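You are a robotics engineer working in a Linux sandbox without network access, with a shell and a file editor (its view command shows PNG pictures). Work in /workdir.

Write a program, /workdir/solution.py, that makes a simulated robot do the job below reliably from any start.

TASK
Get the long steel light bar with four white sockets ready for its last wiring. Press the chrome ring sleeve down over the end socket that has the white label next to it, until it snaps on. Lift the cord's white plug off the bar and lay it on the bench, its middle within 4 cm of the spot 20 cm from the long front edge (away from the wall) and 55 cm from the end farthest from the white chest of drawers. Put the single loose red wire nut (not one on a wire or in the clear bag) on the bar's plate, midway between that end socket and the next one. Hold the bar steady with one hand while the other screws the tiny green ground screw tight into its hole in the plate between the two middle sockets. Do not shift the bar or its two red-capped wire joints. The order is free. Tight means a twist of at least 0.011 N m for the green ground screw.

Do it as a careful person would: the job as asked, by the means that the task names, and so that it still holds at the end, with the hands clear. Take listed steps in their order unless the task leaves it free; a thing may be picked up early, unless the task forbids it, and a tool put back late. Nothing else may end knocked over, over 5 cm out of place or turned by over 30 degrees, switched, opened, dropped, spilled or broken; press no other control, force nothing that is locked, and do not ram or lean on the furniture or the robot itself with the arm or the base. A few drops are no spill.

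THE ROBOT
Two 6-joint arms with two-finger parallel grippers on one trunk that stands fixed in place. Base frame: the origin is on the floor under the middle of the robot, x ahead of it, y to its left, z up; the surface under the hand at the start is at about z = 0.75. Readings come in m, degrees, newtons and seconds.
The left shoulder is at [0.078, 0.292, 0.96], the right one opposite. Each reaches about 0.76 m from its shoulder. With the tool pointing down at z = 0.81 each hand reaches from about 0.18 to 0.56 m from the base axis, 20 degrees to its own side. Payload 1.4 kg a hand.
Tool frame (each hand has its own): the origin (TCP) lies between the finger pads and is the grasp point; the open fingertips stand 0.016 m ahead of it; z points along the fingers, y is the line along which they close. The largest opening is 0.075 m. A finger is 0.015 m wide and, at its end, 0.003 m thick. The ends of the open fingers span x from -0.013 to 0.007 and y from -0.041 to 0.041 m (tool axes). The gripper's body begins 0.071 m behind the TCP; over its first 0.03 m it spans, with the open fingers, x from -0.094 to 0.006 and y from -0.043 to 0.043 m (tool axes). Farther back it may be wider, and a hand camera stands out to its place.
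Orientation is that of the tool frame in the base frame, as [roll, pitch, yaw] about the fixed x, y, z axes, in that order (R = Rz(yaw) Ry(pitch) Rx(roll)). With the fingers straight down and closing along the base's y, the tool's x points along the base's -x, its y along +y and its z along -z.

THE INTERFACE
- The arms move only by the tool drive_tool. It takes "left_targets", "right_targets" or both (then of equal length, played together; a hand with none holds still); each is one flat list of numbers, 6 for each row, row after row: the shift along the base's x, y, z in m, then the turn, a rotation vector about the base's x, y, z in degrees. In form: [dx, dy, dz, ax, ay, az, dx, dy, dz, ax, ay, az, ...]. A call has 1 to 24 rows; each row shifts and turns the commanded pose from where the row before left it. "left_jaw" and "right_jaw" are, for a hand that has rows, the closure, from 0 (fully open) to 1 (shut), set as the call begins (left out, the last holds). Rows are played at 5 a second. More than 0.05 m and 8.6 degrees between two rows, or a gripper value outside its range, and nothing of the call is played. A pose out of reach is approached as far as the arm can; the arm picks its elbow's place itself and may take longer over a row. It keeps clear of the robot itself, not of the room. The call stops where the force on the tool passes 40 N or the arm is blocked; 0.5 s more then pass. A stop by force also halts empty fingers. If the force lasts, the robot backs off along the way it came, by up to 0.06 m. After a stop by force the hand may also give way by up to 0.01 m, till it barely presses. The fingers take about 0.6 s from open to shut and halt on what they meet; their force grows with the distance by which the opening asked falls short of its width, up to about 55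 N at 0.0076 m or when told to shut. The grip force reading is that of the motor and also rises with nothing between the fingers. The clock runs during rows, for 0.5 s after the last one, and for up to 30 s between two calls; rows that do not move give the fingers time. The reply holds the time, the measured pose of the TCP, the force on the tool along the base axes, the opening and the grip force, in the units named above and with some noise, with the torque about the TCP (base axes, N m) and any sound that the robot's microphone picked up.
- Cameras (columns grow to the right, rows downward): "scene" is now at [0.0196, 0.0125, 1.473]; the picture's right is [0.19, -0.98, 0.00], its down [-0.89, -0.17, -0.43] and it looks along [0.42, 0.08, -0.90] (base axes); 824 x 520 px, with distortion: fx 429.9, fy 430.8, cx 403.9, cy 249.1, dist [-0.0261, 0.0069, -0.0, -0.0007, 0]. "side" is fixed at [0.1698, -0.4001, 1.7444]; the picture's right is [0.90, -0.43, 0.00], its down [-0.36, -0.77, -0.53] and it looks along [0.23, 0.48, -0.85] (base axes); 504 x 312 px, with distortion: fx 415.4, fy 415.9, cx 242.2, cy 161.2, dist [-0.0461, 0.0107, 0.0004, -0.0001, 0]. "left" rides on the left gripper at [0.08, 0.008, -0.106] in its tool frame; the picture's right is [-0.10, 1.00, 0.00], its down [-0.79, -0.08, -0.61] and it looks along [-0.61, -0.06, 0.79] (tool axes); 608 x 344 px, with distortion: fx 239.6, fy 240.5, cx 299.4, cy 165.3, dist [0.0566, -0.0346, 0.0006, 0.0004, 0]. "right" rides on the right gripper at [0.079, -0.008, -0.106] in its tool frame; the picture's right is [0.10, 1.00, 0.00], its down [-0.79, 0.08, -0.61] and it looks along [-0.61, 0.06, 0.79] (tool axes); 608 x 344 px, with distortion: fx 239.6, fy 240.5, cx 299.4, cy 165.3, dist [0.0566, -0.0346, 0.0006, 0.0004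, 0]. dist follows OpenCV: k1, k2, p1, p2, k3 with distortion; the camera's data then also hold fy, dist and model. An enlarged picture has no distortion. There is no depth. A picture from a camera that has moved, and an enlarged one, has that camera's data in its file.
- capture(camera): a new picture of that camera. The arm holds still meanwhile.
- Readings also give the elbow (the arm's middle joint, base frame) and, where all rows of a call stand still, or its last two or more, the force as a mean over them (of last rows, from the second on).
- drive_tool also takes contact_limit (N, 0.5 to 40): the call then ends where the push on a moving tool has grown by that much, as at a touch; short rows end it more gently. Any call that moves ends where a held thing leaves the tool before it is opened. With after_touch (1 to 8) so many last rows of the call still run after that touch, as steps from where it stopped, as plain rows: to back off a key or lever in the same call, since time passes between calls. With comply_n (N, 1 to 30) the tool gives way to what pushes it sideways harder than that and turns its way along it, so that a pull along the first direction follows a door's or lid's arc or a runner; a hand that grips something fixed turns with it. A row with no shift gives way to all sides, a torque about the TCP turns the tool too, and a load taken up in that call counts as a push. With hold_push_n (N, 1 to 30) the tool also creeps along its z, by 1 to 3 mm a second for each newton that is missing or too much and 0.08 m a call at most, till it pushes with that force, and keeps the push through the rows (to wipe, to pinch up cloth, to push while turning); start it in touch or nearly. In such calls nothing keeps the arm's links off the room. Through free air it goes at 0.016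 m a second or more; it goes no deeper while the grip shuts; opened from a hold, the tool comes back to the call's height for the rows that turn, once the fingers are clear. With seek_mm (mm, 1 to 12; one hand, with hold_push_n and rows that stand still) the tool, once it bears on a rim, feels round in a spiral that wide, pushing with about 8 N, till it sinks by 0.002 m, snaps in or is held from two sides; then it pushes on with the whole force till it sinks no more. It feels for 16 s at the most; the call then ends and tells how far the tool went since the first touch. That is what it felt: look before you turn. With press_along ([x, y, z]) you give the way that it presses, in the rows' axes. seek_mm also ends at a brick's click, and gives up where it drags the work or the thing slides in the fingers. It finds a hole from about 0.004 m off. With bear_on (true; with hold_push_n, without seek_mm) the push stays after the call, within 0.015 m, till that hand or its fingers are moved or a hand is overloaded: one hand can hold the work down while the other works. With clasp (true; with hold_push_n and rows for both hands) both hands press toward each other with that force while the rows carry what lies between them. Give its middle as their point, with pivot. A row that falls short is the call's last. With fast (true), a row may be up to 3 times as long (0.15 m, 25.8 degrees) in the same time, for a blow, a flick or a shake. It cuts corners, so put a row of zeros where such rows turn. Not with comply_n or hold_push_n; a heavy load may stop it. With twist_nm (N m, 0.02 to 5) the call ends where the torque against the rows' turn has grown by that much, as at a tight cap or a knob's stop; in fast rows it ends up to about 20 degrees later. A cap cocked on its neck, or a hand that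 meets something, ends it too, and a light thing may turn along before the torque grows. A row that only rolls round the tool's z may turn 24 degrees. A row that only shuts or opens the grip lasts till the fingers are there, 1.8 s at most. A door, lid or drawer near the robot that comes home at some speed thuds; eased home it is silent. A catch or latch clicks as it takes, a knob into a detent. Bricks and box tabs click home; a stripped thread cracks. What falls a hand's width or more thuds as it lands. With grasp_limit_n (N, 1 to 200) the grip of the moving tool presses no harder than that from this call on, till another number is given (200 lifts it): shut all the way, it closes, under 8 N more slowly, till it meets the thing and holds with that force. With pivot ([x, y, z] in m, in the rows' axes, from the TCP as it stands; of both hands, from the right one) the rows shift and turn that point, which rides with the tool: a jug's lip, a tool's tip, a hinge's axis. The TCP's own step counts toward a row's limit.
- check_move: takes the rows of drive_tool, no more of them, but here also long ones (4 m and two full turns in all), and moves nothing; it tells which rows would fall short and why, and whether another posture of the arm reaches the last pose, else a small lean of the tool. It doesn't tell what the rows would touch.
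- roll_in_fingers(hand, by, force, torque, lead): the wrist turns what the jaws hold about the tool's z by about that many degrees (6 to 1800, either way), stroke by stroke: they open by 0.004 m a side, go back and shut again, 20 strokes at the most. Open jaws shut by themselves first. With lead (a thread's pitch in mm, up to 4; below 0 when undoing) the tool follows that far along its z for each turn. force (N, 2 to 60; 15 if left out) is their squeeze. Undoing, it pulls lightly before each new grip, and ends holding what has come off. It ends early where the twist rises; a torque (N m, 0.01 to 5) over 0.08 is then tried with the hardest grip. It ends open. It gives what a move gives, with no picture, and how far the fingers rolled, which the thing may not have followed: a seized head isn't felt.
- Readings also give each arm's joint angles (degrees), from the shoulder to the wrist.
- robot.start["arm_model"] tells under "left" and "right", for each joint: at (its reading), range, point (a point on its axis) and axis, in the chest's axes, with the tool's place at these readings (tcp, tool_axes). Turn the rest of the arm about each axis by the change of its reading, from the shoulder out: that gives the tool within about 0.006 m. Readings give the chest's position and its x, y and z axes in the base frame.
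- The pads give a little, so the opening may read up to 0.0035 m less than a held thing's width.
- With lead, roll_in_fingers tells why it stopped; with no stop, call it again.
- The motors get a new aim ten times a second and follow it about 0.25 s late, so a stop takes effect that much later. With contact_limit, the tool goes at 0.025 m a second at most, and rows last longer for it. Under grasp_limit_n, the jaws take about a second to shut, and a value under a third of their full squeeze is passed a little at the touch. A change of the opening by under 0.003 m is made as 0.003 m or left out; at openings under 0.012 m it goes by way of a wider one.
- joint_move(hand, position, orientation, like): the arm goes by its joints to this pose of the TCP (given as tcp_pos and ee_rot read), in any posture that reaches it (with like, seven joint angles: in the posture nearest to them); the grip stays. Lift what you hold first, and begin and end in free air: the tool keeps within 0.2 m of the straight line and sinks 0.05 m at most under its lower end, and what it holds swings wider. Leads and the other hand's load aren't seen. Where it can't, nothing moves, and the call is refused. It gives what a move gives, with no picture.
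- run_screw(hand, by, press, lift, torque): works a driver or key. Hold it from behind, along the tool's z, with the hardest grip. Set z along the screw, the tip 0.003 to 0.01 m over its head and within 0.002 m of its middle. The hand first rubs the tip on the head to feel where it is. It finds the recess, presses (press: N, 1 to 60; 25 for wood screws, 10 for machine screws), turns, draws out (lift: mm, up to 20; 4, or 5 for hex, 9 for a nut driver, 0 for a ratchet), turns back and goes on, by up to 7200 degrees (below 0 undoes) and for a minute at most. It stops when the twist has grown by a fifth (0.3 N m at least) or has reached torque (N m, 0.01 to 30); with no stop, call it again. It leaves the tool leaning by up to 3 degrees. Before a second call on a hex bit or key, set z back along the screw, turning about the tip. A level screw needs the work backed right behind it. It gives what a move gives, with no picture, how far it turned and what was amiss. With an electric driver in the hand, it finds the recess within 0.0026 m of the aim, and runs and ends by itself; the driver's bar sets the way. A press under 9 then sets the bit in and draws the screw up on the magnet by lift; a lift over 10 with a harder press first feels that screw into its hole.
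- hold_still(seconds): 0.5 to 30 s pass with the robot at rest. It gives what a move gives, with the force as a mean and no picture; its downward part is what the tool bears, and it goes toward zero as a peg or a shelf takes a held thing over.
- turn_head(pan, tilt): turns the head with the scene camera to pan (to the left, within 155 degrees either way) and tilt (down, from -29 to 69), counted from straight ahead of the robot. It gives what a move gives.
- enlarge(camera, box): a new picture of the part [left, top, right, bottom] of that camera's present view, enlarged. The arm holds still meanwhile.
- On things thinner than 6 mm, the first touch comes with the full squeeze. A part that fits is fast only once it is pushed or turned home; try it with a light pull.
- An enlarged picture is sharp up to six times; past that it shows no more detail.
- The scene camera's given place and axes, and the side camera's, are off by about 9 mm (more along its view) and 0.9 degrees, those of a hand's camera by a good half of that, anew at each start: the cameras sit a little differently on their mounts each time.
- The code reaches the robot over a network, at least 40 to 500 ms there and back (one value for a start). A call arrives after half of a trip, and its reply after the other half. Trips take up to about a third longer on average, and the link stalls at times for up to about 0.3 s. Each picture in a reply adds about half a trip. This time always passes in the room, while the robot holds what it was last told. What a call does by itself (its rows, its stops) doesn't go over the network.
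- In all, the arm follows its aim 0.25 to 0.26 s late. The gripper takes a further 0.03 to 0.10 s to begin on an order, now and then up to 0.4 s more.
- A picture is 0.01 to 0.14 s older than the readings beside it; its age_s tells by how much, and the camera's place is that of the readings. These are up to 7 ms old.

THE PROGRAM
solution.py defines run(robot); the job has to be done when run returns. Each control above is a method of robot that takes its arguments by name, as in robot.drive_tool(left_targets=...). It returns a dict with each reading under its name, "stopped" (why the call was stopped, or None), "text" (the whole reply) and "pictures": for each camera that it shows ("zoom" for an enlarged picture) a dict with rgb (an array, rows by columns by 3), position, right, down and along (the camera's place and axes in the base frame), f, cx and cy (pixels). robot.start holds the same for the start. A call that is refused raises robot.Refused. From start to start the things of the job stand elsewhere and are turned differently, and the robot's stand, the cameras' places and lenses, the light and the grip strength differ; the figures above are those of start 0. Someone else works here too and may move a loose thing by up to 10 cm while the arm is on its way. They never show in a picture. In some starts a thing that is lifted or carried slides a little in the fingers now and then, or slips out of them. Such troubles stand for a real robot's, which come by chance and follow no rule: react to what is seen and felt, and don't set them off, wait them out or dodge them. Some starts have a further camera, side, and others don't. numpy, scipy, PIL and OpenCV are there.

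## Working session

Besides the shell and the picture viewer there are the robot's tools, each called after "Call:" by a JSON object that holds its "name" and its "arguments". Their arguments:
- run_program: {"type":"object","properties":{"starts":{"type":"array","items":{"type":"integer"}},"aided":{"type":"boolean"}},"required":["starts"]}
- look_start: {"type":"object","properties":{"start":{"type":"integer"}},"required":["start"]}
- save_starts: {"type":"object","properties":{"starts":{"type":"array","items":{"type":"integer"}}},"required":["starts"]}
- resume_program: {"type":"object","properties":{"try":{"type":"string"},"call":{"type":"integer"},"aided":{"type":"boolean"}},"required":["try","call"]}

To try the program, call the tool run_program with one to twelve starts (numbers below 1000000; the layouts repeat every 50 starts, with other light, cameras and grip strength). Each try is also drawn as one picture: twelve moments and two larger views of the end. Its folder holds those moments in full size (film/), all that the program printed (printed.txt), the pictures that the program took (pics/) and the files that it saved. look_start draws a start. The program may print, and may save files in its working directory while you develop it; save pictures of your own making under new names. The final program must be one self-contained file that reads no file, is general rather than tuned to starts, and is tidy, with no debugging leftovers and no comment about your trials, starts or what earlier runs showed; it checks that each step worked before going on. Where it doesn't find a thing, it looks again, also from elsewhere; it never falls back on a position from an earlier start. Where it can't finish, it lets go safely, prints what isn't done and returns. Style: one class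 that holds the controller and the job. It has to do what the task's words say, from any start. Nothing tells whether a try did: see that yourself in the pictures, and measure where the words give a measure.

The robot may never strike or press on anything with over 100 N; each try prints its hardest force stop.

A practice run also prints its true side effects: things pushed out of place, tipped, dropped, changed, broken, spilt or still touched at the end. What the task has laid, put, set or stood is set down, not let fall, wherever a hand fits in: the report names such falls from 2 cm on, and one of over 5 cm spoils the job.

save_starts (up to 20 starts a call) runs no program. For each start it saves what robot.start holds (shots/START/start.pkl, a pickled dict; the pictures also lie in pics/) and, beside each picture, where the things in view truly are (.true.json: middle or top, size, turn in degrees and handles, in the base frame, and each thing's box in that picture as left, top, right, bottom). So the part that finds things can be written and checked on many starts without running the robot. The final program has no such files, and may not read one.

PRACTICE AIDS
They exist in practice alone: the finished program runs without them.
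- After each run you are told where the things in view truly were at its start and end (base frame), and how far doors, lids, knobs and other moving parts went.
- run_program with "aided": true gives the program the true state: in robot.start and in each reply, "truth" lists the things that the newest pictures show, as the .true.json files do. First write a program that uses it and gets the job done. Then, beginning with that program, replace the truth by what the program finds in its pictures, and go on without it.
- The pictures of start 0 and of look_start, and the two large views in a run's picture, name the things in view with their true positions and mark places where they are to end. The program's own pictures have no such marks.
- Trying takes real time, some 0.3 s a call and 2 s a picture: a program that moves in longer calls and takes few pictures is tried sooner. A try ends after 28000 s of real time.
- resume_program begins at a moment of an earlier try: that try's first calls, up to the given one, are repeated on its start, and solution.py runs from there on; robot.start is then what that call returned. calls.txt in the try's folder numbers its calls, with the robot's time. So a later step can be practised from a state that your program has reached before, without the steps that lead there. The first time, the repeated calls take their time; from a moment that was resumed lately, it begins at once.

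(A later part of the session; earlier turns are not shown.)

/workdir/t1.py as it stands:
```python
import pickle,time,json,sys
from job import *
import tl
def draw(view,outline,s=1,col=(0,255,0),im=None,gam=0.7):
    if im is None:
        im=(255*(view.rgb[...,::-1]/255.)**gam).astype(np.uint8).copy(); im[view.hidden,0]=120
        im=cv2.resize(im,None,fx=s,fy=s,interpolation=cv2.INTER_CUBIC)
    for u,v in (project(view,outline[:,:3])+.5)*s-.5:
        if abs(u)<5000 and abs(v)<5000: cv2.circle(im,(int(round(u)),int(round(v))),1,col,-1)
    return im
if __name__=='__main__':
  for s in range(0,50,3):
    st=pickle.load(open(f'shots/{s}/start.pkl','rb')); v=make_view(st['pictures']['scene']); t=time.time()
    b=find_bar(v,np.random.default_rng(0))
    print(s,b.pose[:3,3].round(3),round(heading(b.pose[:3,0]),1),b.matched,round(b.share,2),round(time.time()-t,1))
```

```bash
        goals = [motion(np.r_[0, 0, 0, 0, 0, angle], put(pose, point)) @ pose for angle in angles]
        return self.move(self.left, *goals, step=0.02, rest=2, **options)

    def thread_holds(self):
        """Pulls lightly on the screw: a thread that has caught keeps the hand down."""
        arm, start = self.left, self.tip(self.left)[2]
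        for _ in range(7):
            self.play(arm, [np.r_[MM * UP, 0, 0, 0]] * 4 + [STILL] * 2)
            if self.tip(arm)[2] > start + 3.5 * MM:
                return False
        self.play(arm, [np.r_[-2 * MM * UP, 0, 0, 0]] * 7)
        return True

    def start_screw(self, lean):
        """Brings the screw to its hole and turns it there till the thread catches."""
        arm, hole, yaw = self.left, put(self.bar, GROUND_HOLE), heading(self.bar[:3, 0]) + STROKE[0] + 6
        point = self.pick_screw(lean)

        def over(place, height):
            pose = tool_at(place, yaw, lean)
            return self.in_reach(arm, rigid(place - put(pose, point)) @ pose, height)

        self.move(arm, self.in_reach(arm, self.pose(arm), 0.03, 8), step=0.006)
        behind = put(self.bar, [GROUND_HOLE[0] + 0.01, 0.04, 0])
        self.swing(arm, self.in_reach(arm, self.pose(arm), 0.015, 5))
        self.swing(arm, self.in_reach(arm, over(behind, 0.045), least=10))
        self.swing(arm, over(hole, 0.035))
        self.screw.pose = rigid(hole)
        self.locate(arm)
        self.move(arm, over(hole, 0.016), step=0.006)
        for forth, aside in ((0, 0), (0, 0), (0.7, 0), (-0.7, 0), (0, 0.7), (0, -0.7), (1.3, 0), (-1.3, 0)):
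            aim = hole + about_z(yaw) @ [forth, aside, 0] * MM
            self.locate(arm)
            self.settle(arm, over(aim, 0.008), MM, 2 * MM)
            for height, pace in ((3.5 * MM, MM), (1.5 * MM, 0.5 * MM), (0, 0.5 * MM)):
                self.locate(arm)
                self.lower(arm, point, aim + height * UP, pace, 0.4 * MM)
            self.play(arm, [np.r_[-0.5 * MM * UP, 0, 0, 0]] * 10 + [STILL])
            self.turn_screw(point, STROKE[1] - 2)
            if self.thread_holds():
                return
            self.play(arm, [np.r_[2 * MM * UP, 0, 0, 0]] * 3)
            self.turn_screw(point, STROKE[0] + 6)
        raise Failed("the screw's thread doesn't catch")

    def tighten_screw(self, lean):
        """Turns the screw stroke by stroke, with a new grip each time, till it stops the hand twice."""
        arm, hole, misses = self.left, put(self.bar, GROUND_HOLE), 0
        ready = tool_at(hole + 8 * MM * UP, heading(self.bar[:3, 0]) + STROKE[0], lean)
        for _ in range(30):
            self.release(arm, 0.018)
            self.play(arm, [np.r_[2 * MM * UP, 0, 0, 0]] * 6)
            back = np.radians(wrap(yaw_of(self.pose(arm)) - yaw_of(ready)))
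            self.move(arm, *[motion(np.r_[0, 0, 0, 0, 0, share * back], hole) @ ready
                             for share in (0.8, 0.6, 0.4, 0.2, 0)], step=0.02)
            self.locate(arm)
            self.lower(arm, TIP * UP, hole + (2 * MM + PAD_FRONT * np.sin(np.radians(lean))) * UP, MM, MM)
            try:
                self.grip(arm, 15, 5 * MM, 9.5 * MM)
                if all(self.turn_screw(TIP * UP, STROKE[1], twist_nm=0.04)["stopped"] for _ in range(2)):
                    self.release(arm, 0.018)
                    return
            except Slipped:
                misses += 1
                if misses == 4:
                    raise
        raise Failed("the screw doesn't come tight")

    def drive_screw(self):
        """Screws the ground screw in while the other hand holds the bar; tells whether it sits tight."""
        for arm in (self.left, self.right):
            self.ready(arm)
        self.seek(self.screw)
        hole, yaw = put(self.bar, GROUND_HOLE), heading(self.bar[:3, 0])
        lean = self.least_lean(self.left, [(hole + 0.012 * UP, yaw + angle) for angle in np.linspace(*STROKE, 5)])
        self.hold_bar()
        self.start_screw(lean)
        self.tighten_screw(lean)
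        self.play(self.left, [np.r_[2 * MM * UP, 0, 0, 0]] * 8)
        self.locate(self.left)
        top = self.measure_screw(hole + 3.3 * MM * UP)
        self.withdraw(self.left)
        self.release(self.right, 0.016)
        self.withdraw(self.right)
        return top is not None and size(top[:3, 3] - hole) < 5 * MM

    # ------------------------------------------------------------ the sleeve

    def measure_sleeve(self, view, guess):
        """The sleeve's pose near a guess, or None."""
        best = best_fit(view, sleeve_outline, [guess], np.diag([3, 3, 3, 60, 60, 0]) * MM, self.random, 6000, 1.5)
        return best.pose if best.matched > 50 and best.share > 0.45 else None

    def press_sleeve(self):
        """Carries the sleeve to the socket by the label and presses it down; tells whether it snapped on."""
        arm, seat = self.right, put(self.bar, SLEEVE_SEAT)
        top = put(self.bar, [SOCKETS[3], 0, SOCKET_TOP])
        self.ready(arm)
        self.seek(self.sleeve)

        def grasp(sleeve):
            tip = sleeve[:3, 3] + 7 * MM * UP
            places = [(place, self.bearing(arm, place)) for place in (tip, tip + 0.05 * UP, top + 0.02 * UP)]
            return tool_at(tip, places[0][1], self.least_lean(arm, places))

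        self.close_in(self.sleeve, grasp, OPEN, (0.06, 0.012, 0))
        self.grip(arm, 35, 0.044, 0.053)
        held = np.linalg.inv(self.pose(arm)) @ self.sleeve.pose
        turn = about_z(self.bearing(arm, top) - yaw_of(self.pose(arm)))
        self.move(arm, self.in_reach(arm, self.pose(arm), SOCKET_TOP + 0.016), step=0.008)
        for height in (0.012, 0.005):
            self.move(arm, self.in_reach(arm, rigid(top, turn) @ np.linalg.inv(held), height), step=0.008)
            self.locate(arm)
            guess = self.pose(arm) @ held
            seen = self.measure_sleeve(self.look(arm, guess[:3, 3], 2), guess)
            if seen is not None:
                held = np.linalg.inv(self.pose(arm)) @ seen
        self.settle(arm, self.in_reach(arm, rigid(top, turn) @ np.linalg.inv(held), 0.005), MM, 3 * MM)
        self.locate(arm)
        snapped = False
        for _ in range(45):
            miss = put(self.pose(arm), held[:3, 3]) - seat
            steer = np.clip(-0.5 * miss[:2], -MM, MM) * (miss[2] > 6 * MM)
            reply = self.play(arm, [np.r_[steer, -2 * MM, 0, 0, 0] / 4] * 4 + [STILL])
            snapped = "snap" in reply["text"]
            if snapped or reply["stopped"] or miss[2] < -6 * MM:
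                break
        self.play(arm, [np.r_[-MM * UP, 0, 0, 0]] * 8 + [STILL])
        self.play(arm, [np.r_[2 * MM * UP, 0, 0, 0]] * 7 + [STILL])
        self.release(arm, OPEN)
        self.withdraw(arm, 0.08)
        self.locate(arm)
        seen = self.measure_sleeve(self.look(arm, seat, 2), rigid(seat))
        return snapped and seen is not None and size(seen[:3, 3] - seat) < 4 * MM

    # ------------------------------------------------------------ the wire nut

    def place_nut(self):
        """One round of work on the wire nut; tells whether it was found on its spot."""
        arm, spot = self.right, put(self.bar, NUT_SPOT)
        self.ready(arm)
        self.seek(self.nut)
        if size((self.nut.pose[:3, 3] - spot)[:2]) < 0.012:
            return True

        def grasp(nut):
            yaw, upright = self.bearing(arm, nut[:3, 3]), nut[2, 2] > 0.7
            tip = np.r_[nut[:2, 3], BENCH + (0.009 if upright else 0.003)]
            lean = self.least_lean(arm, [(tip, yaw), (spot + 0.03 * UP, self.bearing(arm, spot))])
            return tool_at(tip, yaw if upright else yaw + wrap(heading(nut[:3, 2]) - yaw, 180), lean)

        self.close_in(self.nut, grasp, 0.034, (0.06, 0.022, 0))
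        self.grip(arm, 15, 6 * MM, 16 * MM)
        start, foot = self.pose(arm), np.r_[self.nut.pose[:2, 3], BENCH]
        turn = np.radians(wrap(self.bearing(arm, spot) - yaw_of(start)))
        for share, height in ((0, 0.028), (0.1, 0.02), (1, 0.018)):
            goal = motion(np.r_[share * (spot - foot), 0, 0, share * turn], foot) @ start
            self.move(arm, self.in_reach(arm, goal, height), step=0.008)
        self.nut.pose = rigid(spot + NUT_HEIGHT / 2 * UP)
        self.locate(arm)
        self.settle(arm, self.in_reach(arm, goal, 0.006), 1.5 * MM, 2 * MM)
        self.lower(arm, TIP * UP, tip_of(goal) + 0.3 * MM * UP, MM, 2 * MM)
        self.play(arm, [np.r_[-0.5 * MM * UP, 0, 0, 0]] * 4)
        self.release(arm, 0.034)
        return False

    # ------------------------------------------------------------ the job

    def ready(self, arm):
        """Makes sure that this hand's camera is calibrated and that the other hand is out of its way."""
        self.park(self.right if arm is self.left else self.left)
        if not arm.calibrated:
            self.calibrate(arm)

    def attempt(self, step, rounds):
        """Repeats a step till it finds its work done; gives the last trouble if it doesn't."""
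        trouble = "it doesn't end up where it belongs"
        for _ in range(rounds):
            try:
                if step():
                    return None
            except (Failed, self.robot.Refused) as error:
                trouble = str(error)
                for arm in (self.left, self.right):
                    if arm.holds or self.tip(arm)[2] < BENCH + 0.05:
                        self.let_go(arm)
        return trouble

    def run(self):
        try:
            self.find_the_bar()
        except Failed as error:
            print(f"Nothing is done: {error}.")
            return
        for task, step, rounds in (("The plug isn't laid on its spot", self.lay_plug, 7),
                                   ("The ground screw isn't screwed tight", self.drive_screw, 3),
                                   ("The sleeve isn't snapped on", self.press_sleeve, 4),
                                   ("The wire nut isn't on the plate", self.place_nut, 5)):
            trouble = self.attempt(step, rounds)
            if trouble:
                print(f"{task}: {trouble}.")
        for arm in (self.left, self.right):
            self.park(arm)


def run(robot):
    Job(robot).run()
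'''
open('job.py','w').write(s)
E
cp dev.py dev_old.py
cat > dev.py <<'E'
import sys,pickle,time,os,glob,hashlib,traceback
sys.path.insert(0,'/workdir')
import job
from job import *
from t1 import draw
np.set_printoptions(precision=1,suppress=True,linewidth=200,legacy='1.25')
LAST={}; CUR=[None]
LOG=open('log.txt','a') if os.getcwd()!='/workdir' else sys.stdout
def log(*a): print(*a,file=LOG,flush=True)
def say(*a): print(*a); LOG is sys.stdout or log(*a)
_fit=job.fit
def fit2(*a,**k):
    r=_fit(*a,**k); LAST['fit']=r; return r
job.fit=fit2
_best=job.best_fit
def best2(view,outline_of,*a,**k):
    r=_best(view,outline_of,*a,**k); j=CUR[0]; LAST['best']=r
    if j is not None and j.bar is not None:
        j.snap(view,outline_of.__name__[:-8],outline_of(r.pose,view))
        log(f'  fit#{j.n}',outline_of.__name__[:-8],r.matched,round(r.share,2),j.B(r.pose[:3,3]),'yaw',round(wrap(heading(r.pose[:3,0])-heading(j.bar[:3,0]))),'tilt',round(np.degrees(np.arccos(min(1,r.pose[2,2])))))
    return r
job.best_fit=best2
_cord=job.find_cord
def cord2(view,bar,along):
    r=_cord(view,bar,along); j=CUR[0]
    if j: j.snap(view,'cord',pts=None if r is None else r+3*MM*UP); log(f'  cord#{j.n}',None if r is None else j.B(r))
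    return r
job.find_cord=cord2
_nuts=job.find_nuts
def nuts2(view):
    r=_nuts(view); j=CUR[0]
    if j: j.snap(view,'nuts',pts=[n.pose[:3,3] for n in r] or None); log(f'  nuts#{j.n}',[(j.B(n.pose[:3,3]).tolist(),int(n.upright),round(n.share,2)) for n in r[:4]])
    return r
job.find_nuts=nuts2
_screw=job.find_screw
def screw2(view,*a):
    r=_screw(view,*a); j=CUR[0]
    if j: j.snap(view,'speck',pts=None if r is None else r[:3,3]); log(f'  speck#{j.n}',None if r is None else j.B(r[:3,3]))
    return r
job.find_screw=screw2
_line=job.strongest_line
def line2(*a):
    r=_line(*a); log('  line',round(heading(r[0]),2),round(r[1],4),round(r[2],1)); return r
job.strongest_line=line2
TRACE='find_the_bar find_the_spot calibrate seek close_in draw_through carry_plug lay_plug hold_bar pick_screw start_screw tighten_screw drive_screw press_sleeve place_nut let_go thread_holds grip release lower settle turn_screw'.split()
BIG='lay_plug drive_screw press_sleeve place_nut'.split()
class Dev(Job):
    n=0; goal=None; PICS=True
    def B(s,p): return (s.on_bar(p)*1000).round(1)
    def snap(s,view,tag,outline=None,pts=None):
        s.n+=1
        im=draw(view,np.zeros((0,7)) if outline is None else outline)
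        if pts is not None:
            for u,v in project(view,np.atleast_2d(pts)):
                if abs(u)<5000 and abs(v)<5000: cv2.drawMarker(im,(int(round(u)),int(round(v))),(255,0,255),cv2.MARKER_CROSS,12,1)
        cv2.imwrite(f'd{s.n:03d}_{tag}.jpg',im)
        if tag!='loc' or not view.located: pickle.dump((view,s.bar),open(f'd{s.n:03d}_{tag}.pkl','wb'))
    def locate(s,arm,view=None):
        t=time.time(); v=super().locate(arm,view); r=LAST['fit']
        log(f'  locate#{s.n+1}',arm.name,'' if v.located else 'FAILED',r.matched,round(r.share,2),'tw',(r.twist[:3]*1000).round(1),np.degrees(r.twist[3:]).round(1),'tip',s.B(s.tip(arm)),round(time.time()-t,1))
        s.snap(v,'loc',bar_outline(s.bar,v)); return v
    def call(s,control,**k):
        r=super().call(control,**k); b=brief(r)
        if r.get('stopped') or 'heard' in r['text']: log('  !! call',s.calls,r.get('stopped'),'|',b)
        return r
    def state(s,arm): 
        P=s.pose(arm); return f"{arm.name[0].upper()} tip {s.B(s.tip(arm))} yaw {wrap(yaw_of(P)-heading(s.bar[:3,0])):.0f} lean {np.degrees(np.arccos(min(1,-P[2,2]))):.0f} w {1000*float(s.read(arm,'width')):.1f} Fz {s.read(arm,'ft_force')[2]}"
    def __init__(s,robot):
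        super().__init__(robot); s.calls=0; s.robot=Proxy(robot,s); CUR[0]=s; s.truth={}; s.note(robot.start)
    def note(s,r):
        for t in r.get('truth',[]) or []:
            if t['name'] in NAMES and 'centre' in t: s.truth[t['name']]=t
    def T(s,name):
        t=s.truth.get(name); b=s.truth.get('vanity light bar')
        if not t or not b: return None
        if not hasattr(s,'tb'): s.tb=rigid(np.r_[b['centre'][:2],.75]+[-.00025,.0005,0],about_z(-84.2))
        return (put(np.linalg.inv(s.tb),t['centre'])*1000).round().astype(int).tolist(),t.get('yaw'),t.get('tilt')
    def dump(s):
        os.makedirs('st',exist_ok=True)
        d={k:v for k,v in s.__dict__.items() if k not in('robot','goal','plug','screw','sleeve','nut')}
        d['poses']={k:getattr(s,k).pose for k in('plug','screw','sleeve','nut')}
        d['now']={k:v for k,v in s.now.items() if k not in('pictures','truth')}
        class P(pickle.Pickler):
            def persistent_id(self,o):
                if isinstance(o,np.ndarray) and o.size>100000:
                    if id(o) not in HEAVY:
                        f=f'/workdir/heavy/{hashlib.md5(o.tobytes()).hexdigest()}.npy'; HEAVY[id(o)]=(o,f)
                        if not os.path.exists(f): np.save(f,o)
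                    return HEAVY[id(o)][1]
        with open(f'st/{s.calls}.pkl','wb') as f: P(f).dump(d)
    @classmethod
    def load(c,robot,run,call,start=None):
        class U(pickle.Unpickler):
            def persistent_load(self,f): return np.load(f)
        s=c.__new__(c); d=U(open(glob.glob(f'/workdir/runs/{run:03d}_start{"*" if start is None else start}/st/{call}.pkl')[0],'rb')).load()
        poses=d.pop('poses'); s.__dict__.update(d); s.name_things()
        for k,p in poses.items(): getattr(s,k).pose=p
        s.robot=Proxy(robot,s); CUR[0]=s; return s
    def mark(s,tag): s.dump(); say('== MARK',tag,s.calls)
HEAVY={}
NAMES={'green ground screw':'screw','extension cord plug':'plug','spare wire nut':'nut','chrome socket sleeve':'sleeve','vanity light bar':'bar'}
def traced(name):
    def f(s,*a,**k):
        c=s.calls; t0=time.time(); arm=a[0] if a and hasattr(a[0],'lens') else (a[0].arm if a and hasattr(a[0],'arm') else s.left)
        if name not in('grip','release','lower','settle','turn_screw'): log(f'> {name} @{c}',getattr(a[0],'name','') if a else '')
        try: r=getattr(Job,name)(s,*a,**k)
        except Exception as e:
            (say if name in BIG else log)(f'< {name} @{c}-{s.calls} RAISED',repr(e)); raise
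        extra=''
        if name in('lower','settle'): extra='miss '+str(((put(s.pose(arm),a[1])-a[2]) if name=='lower' else s.tip(arm)-tip_of(a[1]))*1000)
        if name in('turn_screw','thread_holds','pick_screw'): extra=str(s.T('green ground screw'))
        if name in('seek','close_in'): extra=f"at {s.B(a[0].pose[:3,3])} truth {[s.T(n) for n,m in NAMES.items() if m in a[0].name]}"
        if name=='find_the_spot': extra=f'spot {s.B(s.spot)} (true {put(np.linalg.inv(TB),[.315,.19,.75])*1000})'
        shown=r['stopped'] if isinstance(r,dict) else (r*1000 if isinstance(r,np.ndarray) else r)
        if name in BIG: say(f'< {name} @{c}-{s.calls}',shown,f'{time.time()-t0:.0f}s')
        else: log(f'< {name} @{c}-{s.calls}',shown,s.state(arm) if s.bar is not None else '',extra)
        return r
    return f
for n in TRACE: setattr(Dev,n,traced(n))
class Proxy:
    def __init__(s,r,j): s.r=r; s.j=j; s.start=r.start; s.Refused=getattr(r,'Refused',Exception)
    def __getattr__(s,n):
        def f(**k):
            s.j.dump(); out=getattr(s.r,n)(**k); s.j.calls+=1; s.j.note(out); return out
        return f
TB=rigid([0.50675,0.0695,0.75],about_z(-84.2))
def brief(r):
    keys=('time_s','left_','right_','chest','head')
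    return ' | '.join(l for l in r['text'].split('\n') if not l.startswith(keys))[:400]
E
python3 - <<'E'
s=open('/workdir/job.py').read()
a=s.index('        self.plug = Record(name'); b=s.index('    # ------------------------------------------------------------ the arms')
body=s[a:b]
s=s[:a]+'        self.name_things()\n\n    def name_things(self):\n        """The loose things, each with the hand that takes it, its finder and its last known pose."""\n'+body+s[b:]
open('/workdir/job.py','w').write(s)
E
sed -i "s/pat='d\*.png'/pat='d*.jpg'/" tl.py
cat > solution.py <<'E'
import sys
sys.path.insert(0,'/workdir')
from dev import *
def run(robot):
    j=Dev(robot); j.find_the_bar(); say(j.attempt(j.lay_plug,4)); j.mark('plug')
E
python3 -c "import dev"; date; df -h /workdir | tail -1
```

```text
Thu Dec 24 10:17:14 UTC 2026
/dev/vda        252G  2.4G   79G   3% /
```

Call:
{"name": "run_program", "arguments": {"starts": [2,4,6], "aided": true}}

```text
start 2: the program ran to its end; ended at 86 s after 41 calls; force stops 0; side effects: none; picture: runs/037_start2/film.png
truly, at the start (base frame, m): fourth lampholder middle [0.529, -0.197, 0.767], turned to 0.0 degrees (shut -2.0, open 2.0); extension cord plug middle [0.506, -0.088, 0.76], turned -121.0 degrees; bench top top [0.46, -0.16, 0.75], turned -90.0 degrees; spare wire nut middle [0.344, -0.197, 0.762], turned 1.0 degrees; light bar last gap top [0.514, -0.126, 0.752], turned -84.0 degrees; vanity light bar middle [0.507, 0.019, 0.76], turned -84.0 degrees; wire nut middle [0.428, 0.018, 0.757], turned -127.0 degrees; wire nut middle [0.418, -0.006, 0.757], turned -152.0 degrees; black wire splice middle [0.437, 0.012, 0.757], turned -127.0 degrees; split cord end middle [0.438, -0.112, 0.752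], turned -90.0 degrees; extension cord middle [0.442, -0.112, 0.754]; white wire splice middle [0.423, -0.015, 0.757], turned -152.0 degrees; second lampholder middle [0.499, 0.092, 0.767], turned to 0.0 degrees (shut -2.0, open 2.0); neutral cord tail middle [0.431, -0.065, 0.753]; live cord tail middle [0.447, -0.049, 0.753]; white lead middle [0.494, -0.034, 0.78]
truly, at the end (base frame, m): fourth lampholder middle [0.529, -0.197, 0.767], turned to 0.0 degrees (shut -2.0, open 2.0); extension cord plug middle [0.506, -0.088, 0.76], turned -121.0 degrees; bench top top [0.46, -0.16, 0.75], turned -90.0 degrees; spare wire nut middle [0.344, -0.197, 0.762], turned 1.0 degrees; light bar last gap top [0.514, -0.126, 0.752], turned -84.0 degrees; vanity light bar middle [0.507, 0.019, 0.76], turned -84.0 degrees; globe bulb middle [0.473, 0.401, 0.791], turned -92.0 degrees; plug-in lampholder middle [0.49, -0.695, 0.803], turned -90.0 degrees; blister pack lid middle [0.509, 0.371, 0.812], turned -2.0 degrees; bulb blister pack middle [0.509, 0.371, 0.771], turned -2.0 degrees; globe bulb middle [0.509, 0.341, 0.791], turned 88.0 degrees; reset button middle [0.48, -0.734, 0.792], slid to -0.0 (shut 0.0, open 0.003); test button middle [0.5, -0.734, 0.792], slid to -0.0 (shut 0.0, open 0.003); battery cap middle [0.574, -0.577, 0.759], turned 99.0 degrees; outlet tester middle [0.578, -0.491, 0.763], turned -107.0 degrees; power block switch middle [0.49, -0.792, 0.794], turned to -12.0 degrees (shut -12.0, open 12.0)
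truly, parts that move: fourth lampholder turns from -2 (shut) to 2 (open) degrees: 0 at the start, 0 to 0 on the way, 0 at the end; second lampholder turns from -2 (shut) to 2 (open) degrees: 0 at the start, 0 to 0 on the way, 0 at the end; first lampholder turns from -2 (shut) to 2 (open) degrees: 0 at the start, 0 to 0 on the way, 0 at the end; reset button slides from 0 (shut) to 3 (open) mm: -0 at the start, -0 to -0 on the way, -0 at the end; power block switch turns from -12 (shut) to 12 (open) degrees: -12 at the start, -12 to -12 on the way, -12 at the end; test button slides from 0 (shut) to 3 (open) mm: -0 at the start, -0 to -0 on the way, -0 at the end
< lay_plug @5-14 RAISED Failed("the bench's edges aren't to be seen")
< lay_plug @14-23 RAISED Failed("the bench's edges aren't to be seen")
< lay_plug @23-32 RAISED Failed("the bench's edges aren't to be seen")
< lay_plug @32-41 RAISED Failed("the bench's edges aren't to be seen")
the bench's edges aren't to be seen
== MARK plug 41

start 4: the program ran to its end; ended at 270 s after 109 calls; force stops 10, the hardest at 40 N; side effects: cord plug is still touched; picture: runs/037_start4/film.png
truly, at the start (base frame, m): fourth lampholder middle [0.579, -0.147, 0.767], turned to 0.0 degrees (shut -2.0, open 2.0); extension cord plug middle [0.556, -0.038, 0.76], turned -121.0 degrees; bench top top [0.51, -0.11, 0.75], turned -90.0 degrees; spare wire nut middle [0.403, -0.124, 0.762], turned 21.0 degrees; light bar last gap top [0.564, -0.076, 0.752], turned -84.0 degrees; vanity light bar middle [0.557, 0.069, 0.76], turned -84.0 degrees; wire nut middle [0.478, 0.068, 0.757], turned -127.0 degrees; wire nut middle [0.468, 0.044, 0.757], turned -152.0 degrees; black wire splice middle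 [0.487, 0.062, 0.757], turned -127.0 degrees; white wire splice middle [0.473, 0.035, 0.757], turned -152.0 degrees; second lampholder middle [0.549, 0.142, 0.767], turned to 0.0 degrees (shut -2.0, open 2.0); live cord tail middle [0.497, 0.001, 0.753]; white lead middle [0.544, 0.016, 0.78]; neutral cord tail middle [0.481, -0.015, 0.753]; split cord end middle [0.488, -0.062, 0.752], turned -90.0 degrees; extension cord middle [0.492, -0.062, 0.754]
truly, at the end (base frame, m): fourth lampholder middle [0.579, -0.147, 0.767], turned to -0.0 degrees (shut -2.0, open 2.0); extension cord plug middle [0.3, 0.222, 0.758], turned 156.0 degrees; bench top top [0.51, -0.11, 0.75], turned -90.0 degrees; spare wire nut middle [0.403, -0.124, 0.762], turned 21.0 degrees; light bar last gap top [0.564, -0.076, 0.752], turned -84.0 degrees; vanity light bar middle [0.557, 0.069, 0.76], turned -84.0 degrees; wire nut middle [0.477, 0.069, 0.757], turned -128.0 degrees; first lampholder middle [0.534, 0.286, 0.767], turned to -0.0 degrees (shut -2.0, open 2.0); wire nut middle [0.468, 0.044, 0.757], turned -152.0 degrees; black wire splice middle [0.485, 0.062, 0.757], turned -128.0 degrees; white wire splice middle [0.473, 0.035, 0.757], turned -152.0 degrees; second lampholder middle [0.549, 0.141, 0.767], turned to -0.0 degrees (shut -2.0, open 2.0); extension cord middle [0.449, -0.015, 0.753]; live cord tail middle [0.496, 0.001, 0.752]; neutral cord tail middle [0.481, -0.015, 0.753]; globe bulb middle [0.559, 0.391, 0.791], turned 88.0 degrees
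truly, parts that move: fourth lampholder turns from -2 (shut) to 2 (open) degrees: 0 at the start, 0 to 0 on the way, -0 at the end; second lampholder turns from -2 (shut) to 2 (open) degrees: 0 at the start, 0 to 0 on the way, -0 at the end; first lampholder turns from -2 (shut) to 2 (open) degrees: 0 at the start, 0 to 0 on the way, -0 at the end; reset button slides from 0 (shut) to 3 (open) mm: -0 at the start, -0 to -0 on the way, -0 at the end; power block switch turns from -12 (shut) to 12 (open) degrees: -12 at the start, -12 to -12 on the way, -12 at the end; third lampholder turns from -2 (shut) to 2 (open) degrees: 0 at the start, 0 to 0 on the way, -0 at the end
< lay_plug @5-14 RAISED Failed("the bench's edges aren't to be seen")
< lay_plug @14-23 RAISED Failed("the bench's edges aren't to be seen")
< lay_plug @23-58 False 164s
< lay_plug @58-109 False 228s
the bench's edges aren't to be seen
== MARK plug 109

start 6: the program ran to its end; ended at 101 s after 41 calls; force stops 0; side effects: none; picture: runs/037_start6/film.png
truly, at the start (base frame, m): fourth lampholder middle [0.579, -0.097, 0.767], turned to 0.0 degrees (shut -2.0, open 2.0); extension cord plug middle [0.556, 0.012, 0.76], turned -121.0 degrees; bench top top [0.51, -0.06, 0.75], turned -90.0 degrees; spare wire nut middle [0.375, -0.027, 0.762], turned 57.0 degrees; light bar last gap top [0.564, -0.026, 0.752], turned -84.0 degrees; vanity light bar middle [0.557, 0.119, 0.76], turned -84.0 degrees; wire nut middle [0.478, 0.118, 0.757], turned -127.0 degrees; wire nut middle [0.468, 0.094, 0.757], turned -152.0 degrees; black wire splice middle [0.487, 0.112, 0.757], turned -127.0 degrees; white wire splice middle [0.473, 0.085, 0.757], turned -152.0 degrees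; second lampholder middle [0.549, 0.192, 0.767], turned to 0.0 degrees (shut -2.0, open 2.0); neutral cord tail middle [0.481, 0.035, 0.753]; live cord tail middle [0.497, 0.051, 0.753]; white lead middle [0.544, 0.066, 0.78]; split cord end middle [0.488, -0.012, 0.752], turned -90.0 degrees; black lead middle [0.551, 0.062, 0.784]
truly, at the end (base frame, m): fourth lampholder middle [0.579, -0.097, 0.767], turned to 0.0 degrees (shut -2.0, open 2.0); extension cord plug middle [0.556, 0.012, 0.76], turned -121.0 degrees; bench top top [0.51, -0.06, 0.75], turned -90.0 degrees; spare wire nut middle [0.375, -0.027, 0.762], turned 57.0 degrees; light bar last gap top [0.564, -0.026, 0.752], turned -84.0 degrees; vanity light bar middle [0.557, 0.119, 0.76], turned -84.0 degrees; globe bulb middle [0.523, 0.501, 0.791], turned -92.0 degrees; plug-in lampholder middle [0.54, -0.595, 0.803], turned -90.0 degrees; blister pack lid middle [0.559, 0.471, 0.812], turned -2.0 degrees; reset button middle [0.53, -0.634, 0.792], slid to -0.0 (shut 0.0, open 0.003); globe bulb middle [0.559, 0.441, 0.791], turned 88.0 degrees; bulb blister pack middle [0.559, 0.471, 0.771], turned -2.0 degrees; test button middle [0.55, -0.634, 0.792], slid to -0.0 (shut 0.0, open 0.003); power block switch middle [0.54, -0.692, 0.794], turned to -12.0 degrees (shut -12.0, open 12.0); first lampholder middle [0.535, 0.336, 0.767], turned to 0.0 degrees (shut -2.0, open 2.0); dimmer knob middle [0.54, -0.763, 0.797], turned to 135.0 degrees (shut -135.0, open 135.0)
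truly, parts that move: fourth lampholder turns from -2 (shut) to 2 (open) degrees: 0 at the start, 0 to 0 on the way, 0 at the end; second lampholder turns from -2 (shut) to 2 (open) degrees: 0 at the start, 0 to 0 on the way, 0 at the end; first lampholder turns from -2 (shut) to 2 (open) degrees: 0 at the start, 0 to 0 on the way, 0 at the end; power block switch turns from -12 (shut) to 12 (open) degrees: -12 at the start, -12 to -12 on the way, -12 at the end; reset button slides from 0 (shut) to 3 (open) mm: -0 at the start, -0 to -0 on the way, -0 at the end; test button slides from 0 (shut) to 3 (open) mm: -0 at the start, -0 to -0 on the way, -0 at the end; dimmer knob turns from -135 (shut) to 135 (open) degrees: 135 at the start, 135 to 135 on the way, 135 at the end
< lay_plug @5-14 RAISED Failed("the bench's edges aren't to be seen")
< lay_plug @14-23 RAISED Failed("the bench's edges aren't to be seen")
< lay_plug @23-32 RAISED Failed("the bench's edges aren't to be seen")
< lay_plug @32-41 RAISED Failed("the bench's edges aren't to be seen")
the bench's edges aren't to be seen
== MARK plug 41
```

```bash
cd /workdir; ls; wc -l job.py dev.py; cat solution.py; ls runs | tail -8
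```

```text
__pycache__
ba.py
ba2.pkl
ba2.py
ba7.pkl
barm.py
dev.py
dev_old.py
devlib.py
fiterr.py
heavy
job.py
job_v1.py
ortho.py
pics
pl.py
res7.pkl
runs
shots
solution.py
start0
t1.py
t10.py
t11.py
t12.py
t2.py
t3.py
t4.py
t5.py
t6.py
t7.py
t8.py
t9.py
tl.py
trk.py
v
 1346 job.py
  129 dev.py
 1475 total
import sys
sys.path.insert(0,'/workdir')
from dev import *
def run(robot):
    j=Dev(robot); j.find_the_bar(); say(j.attempt(j.lay_plug,4)); j.mark('plug')
036_start2
036_start3
036_start4
036_start5
036_start6
037_start2
037_start4
037_start6
```

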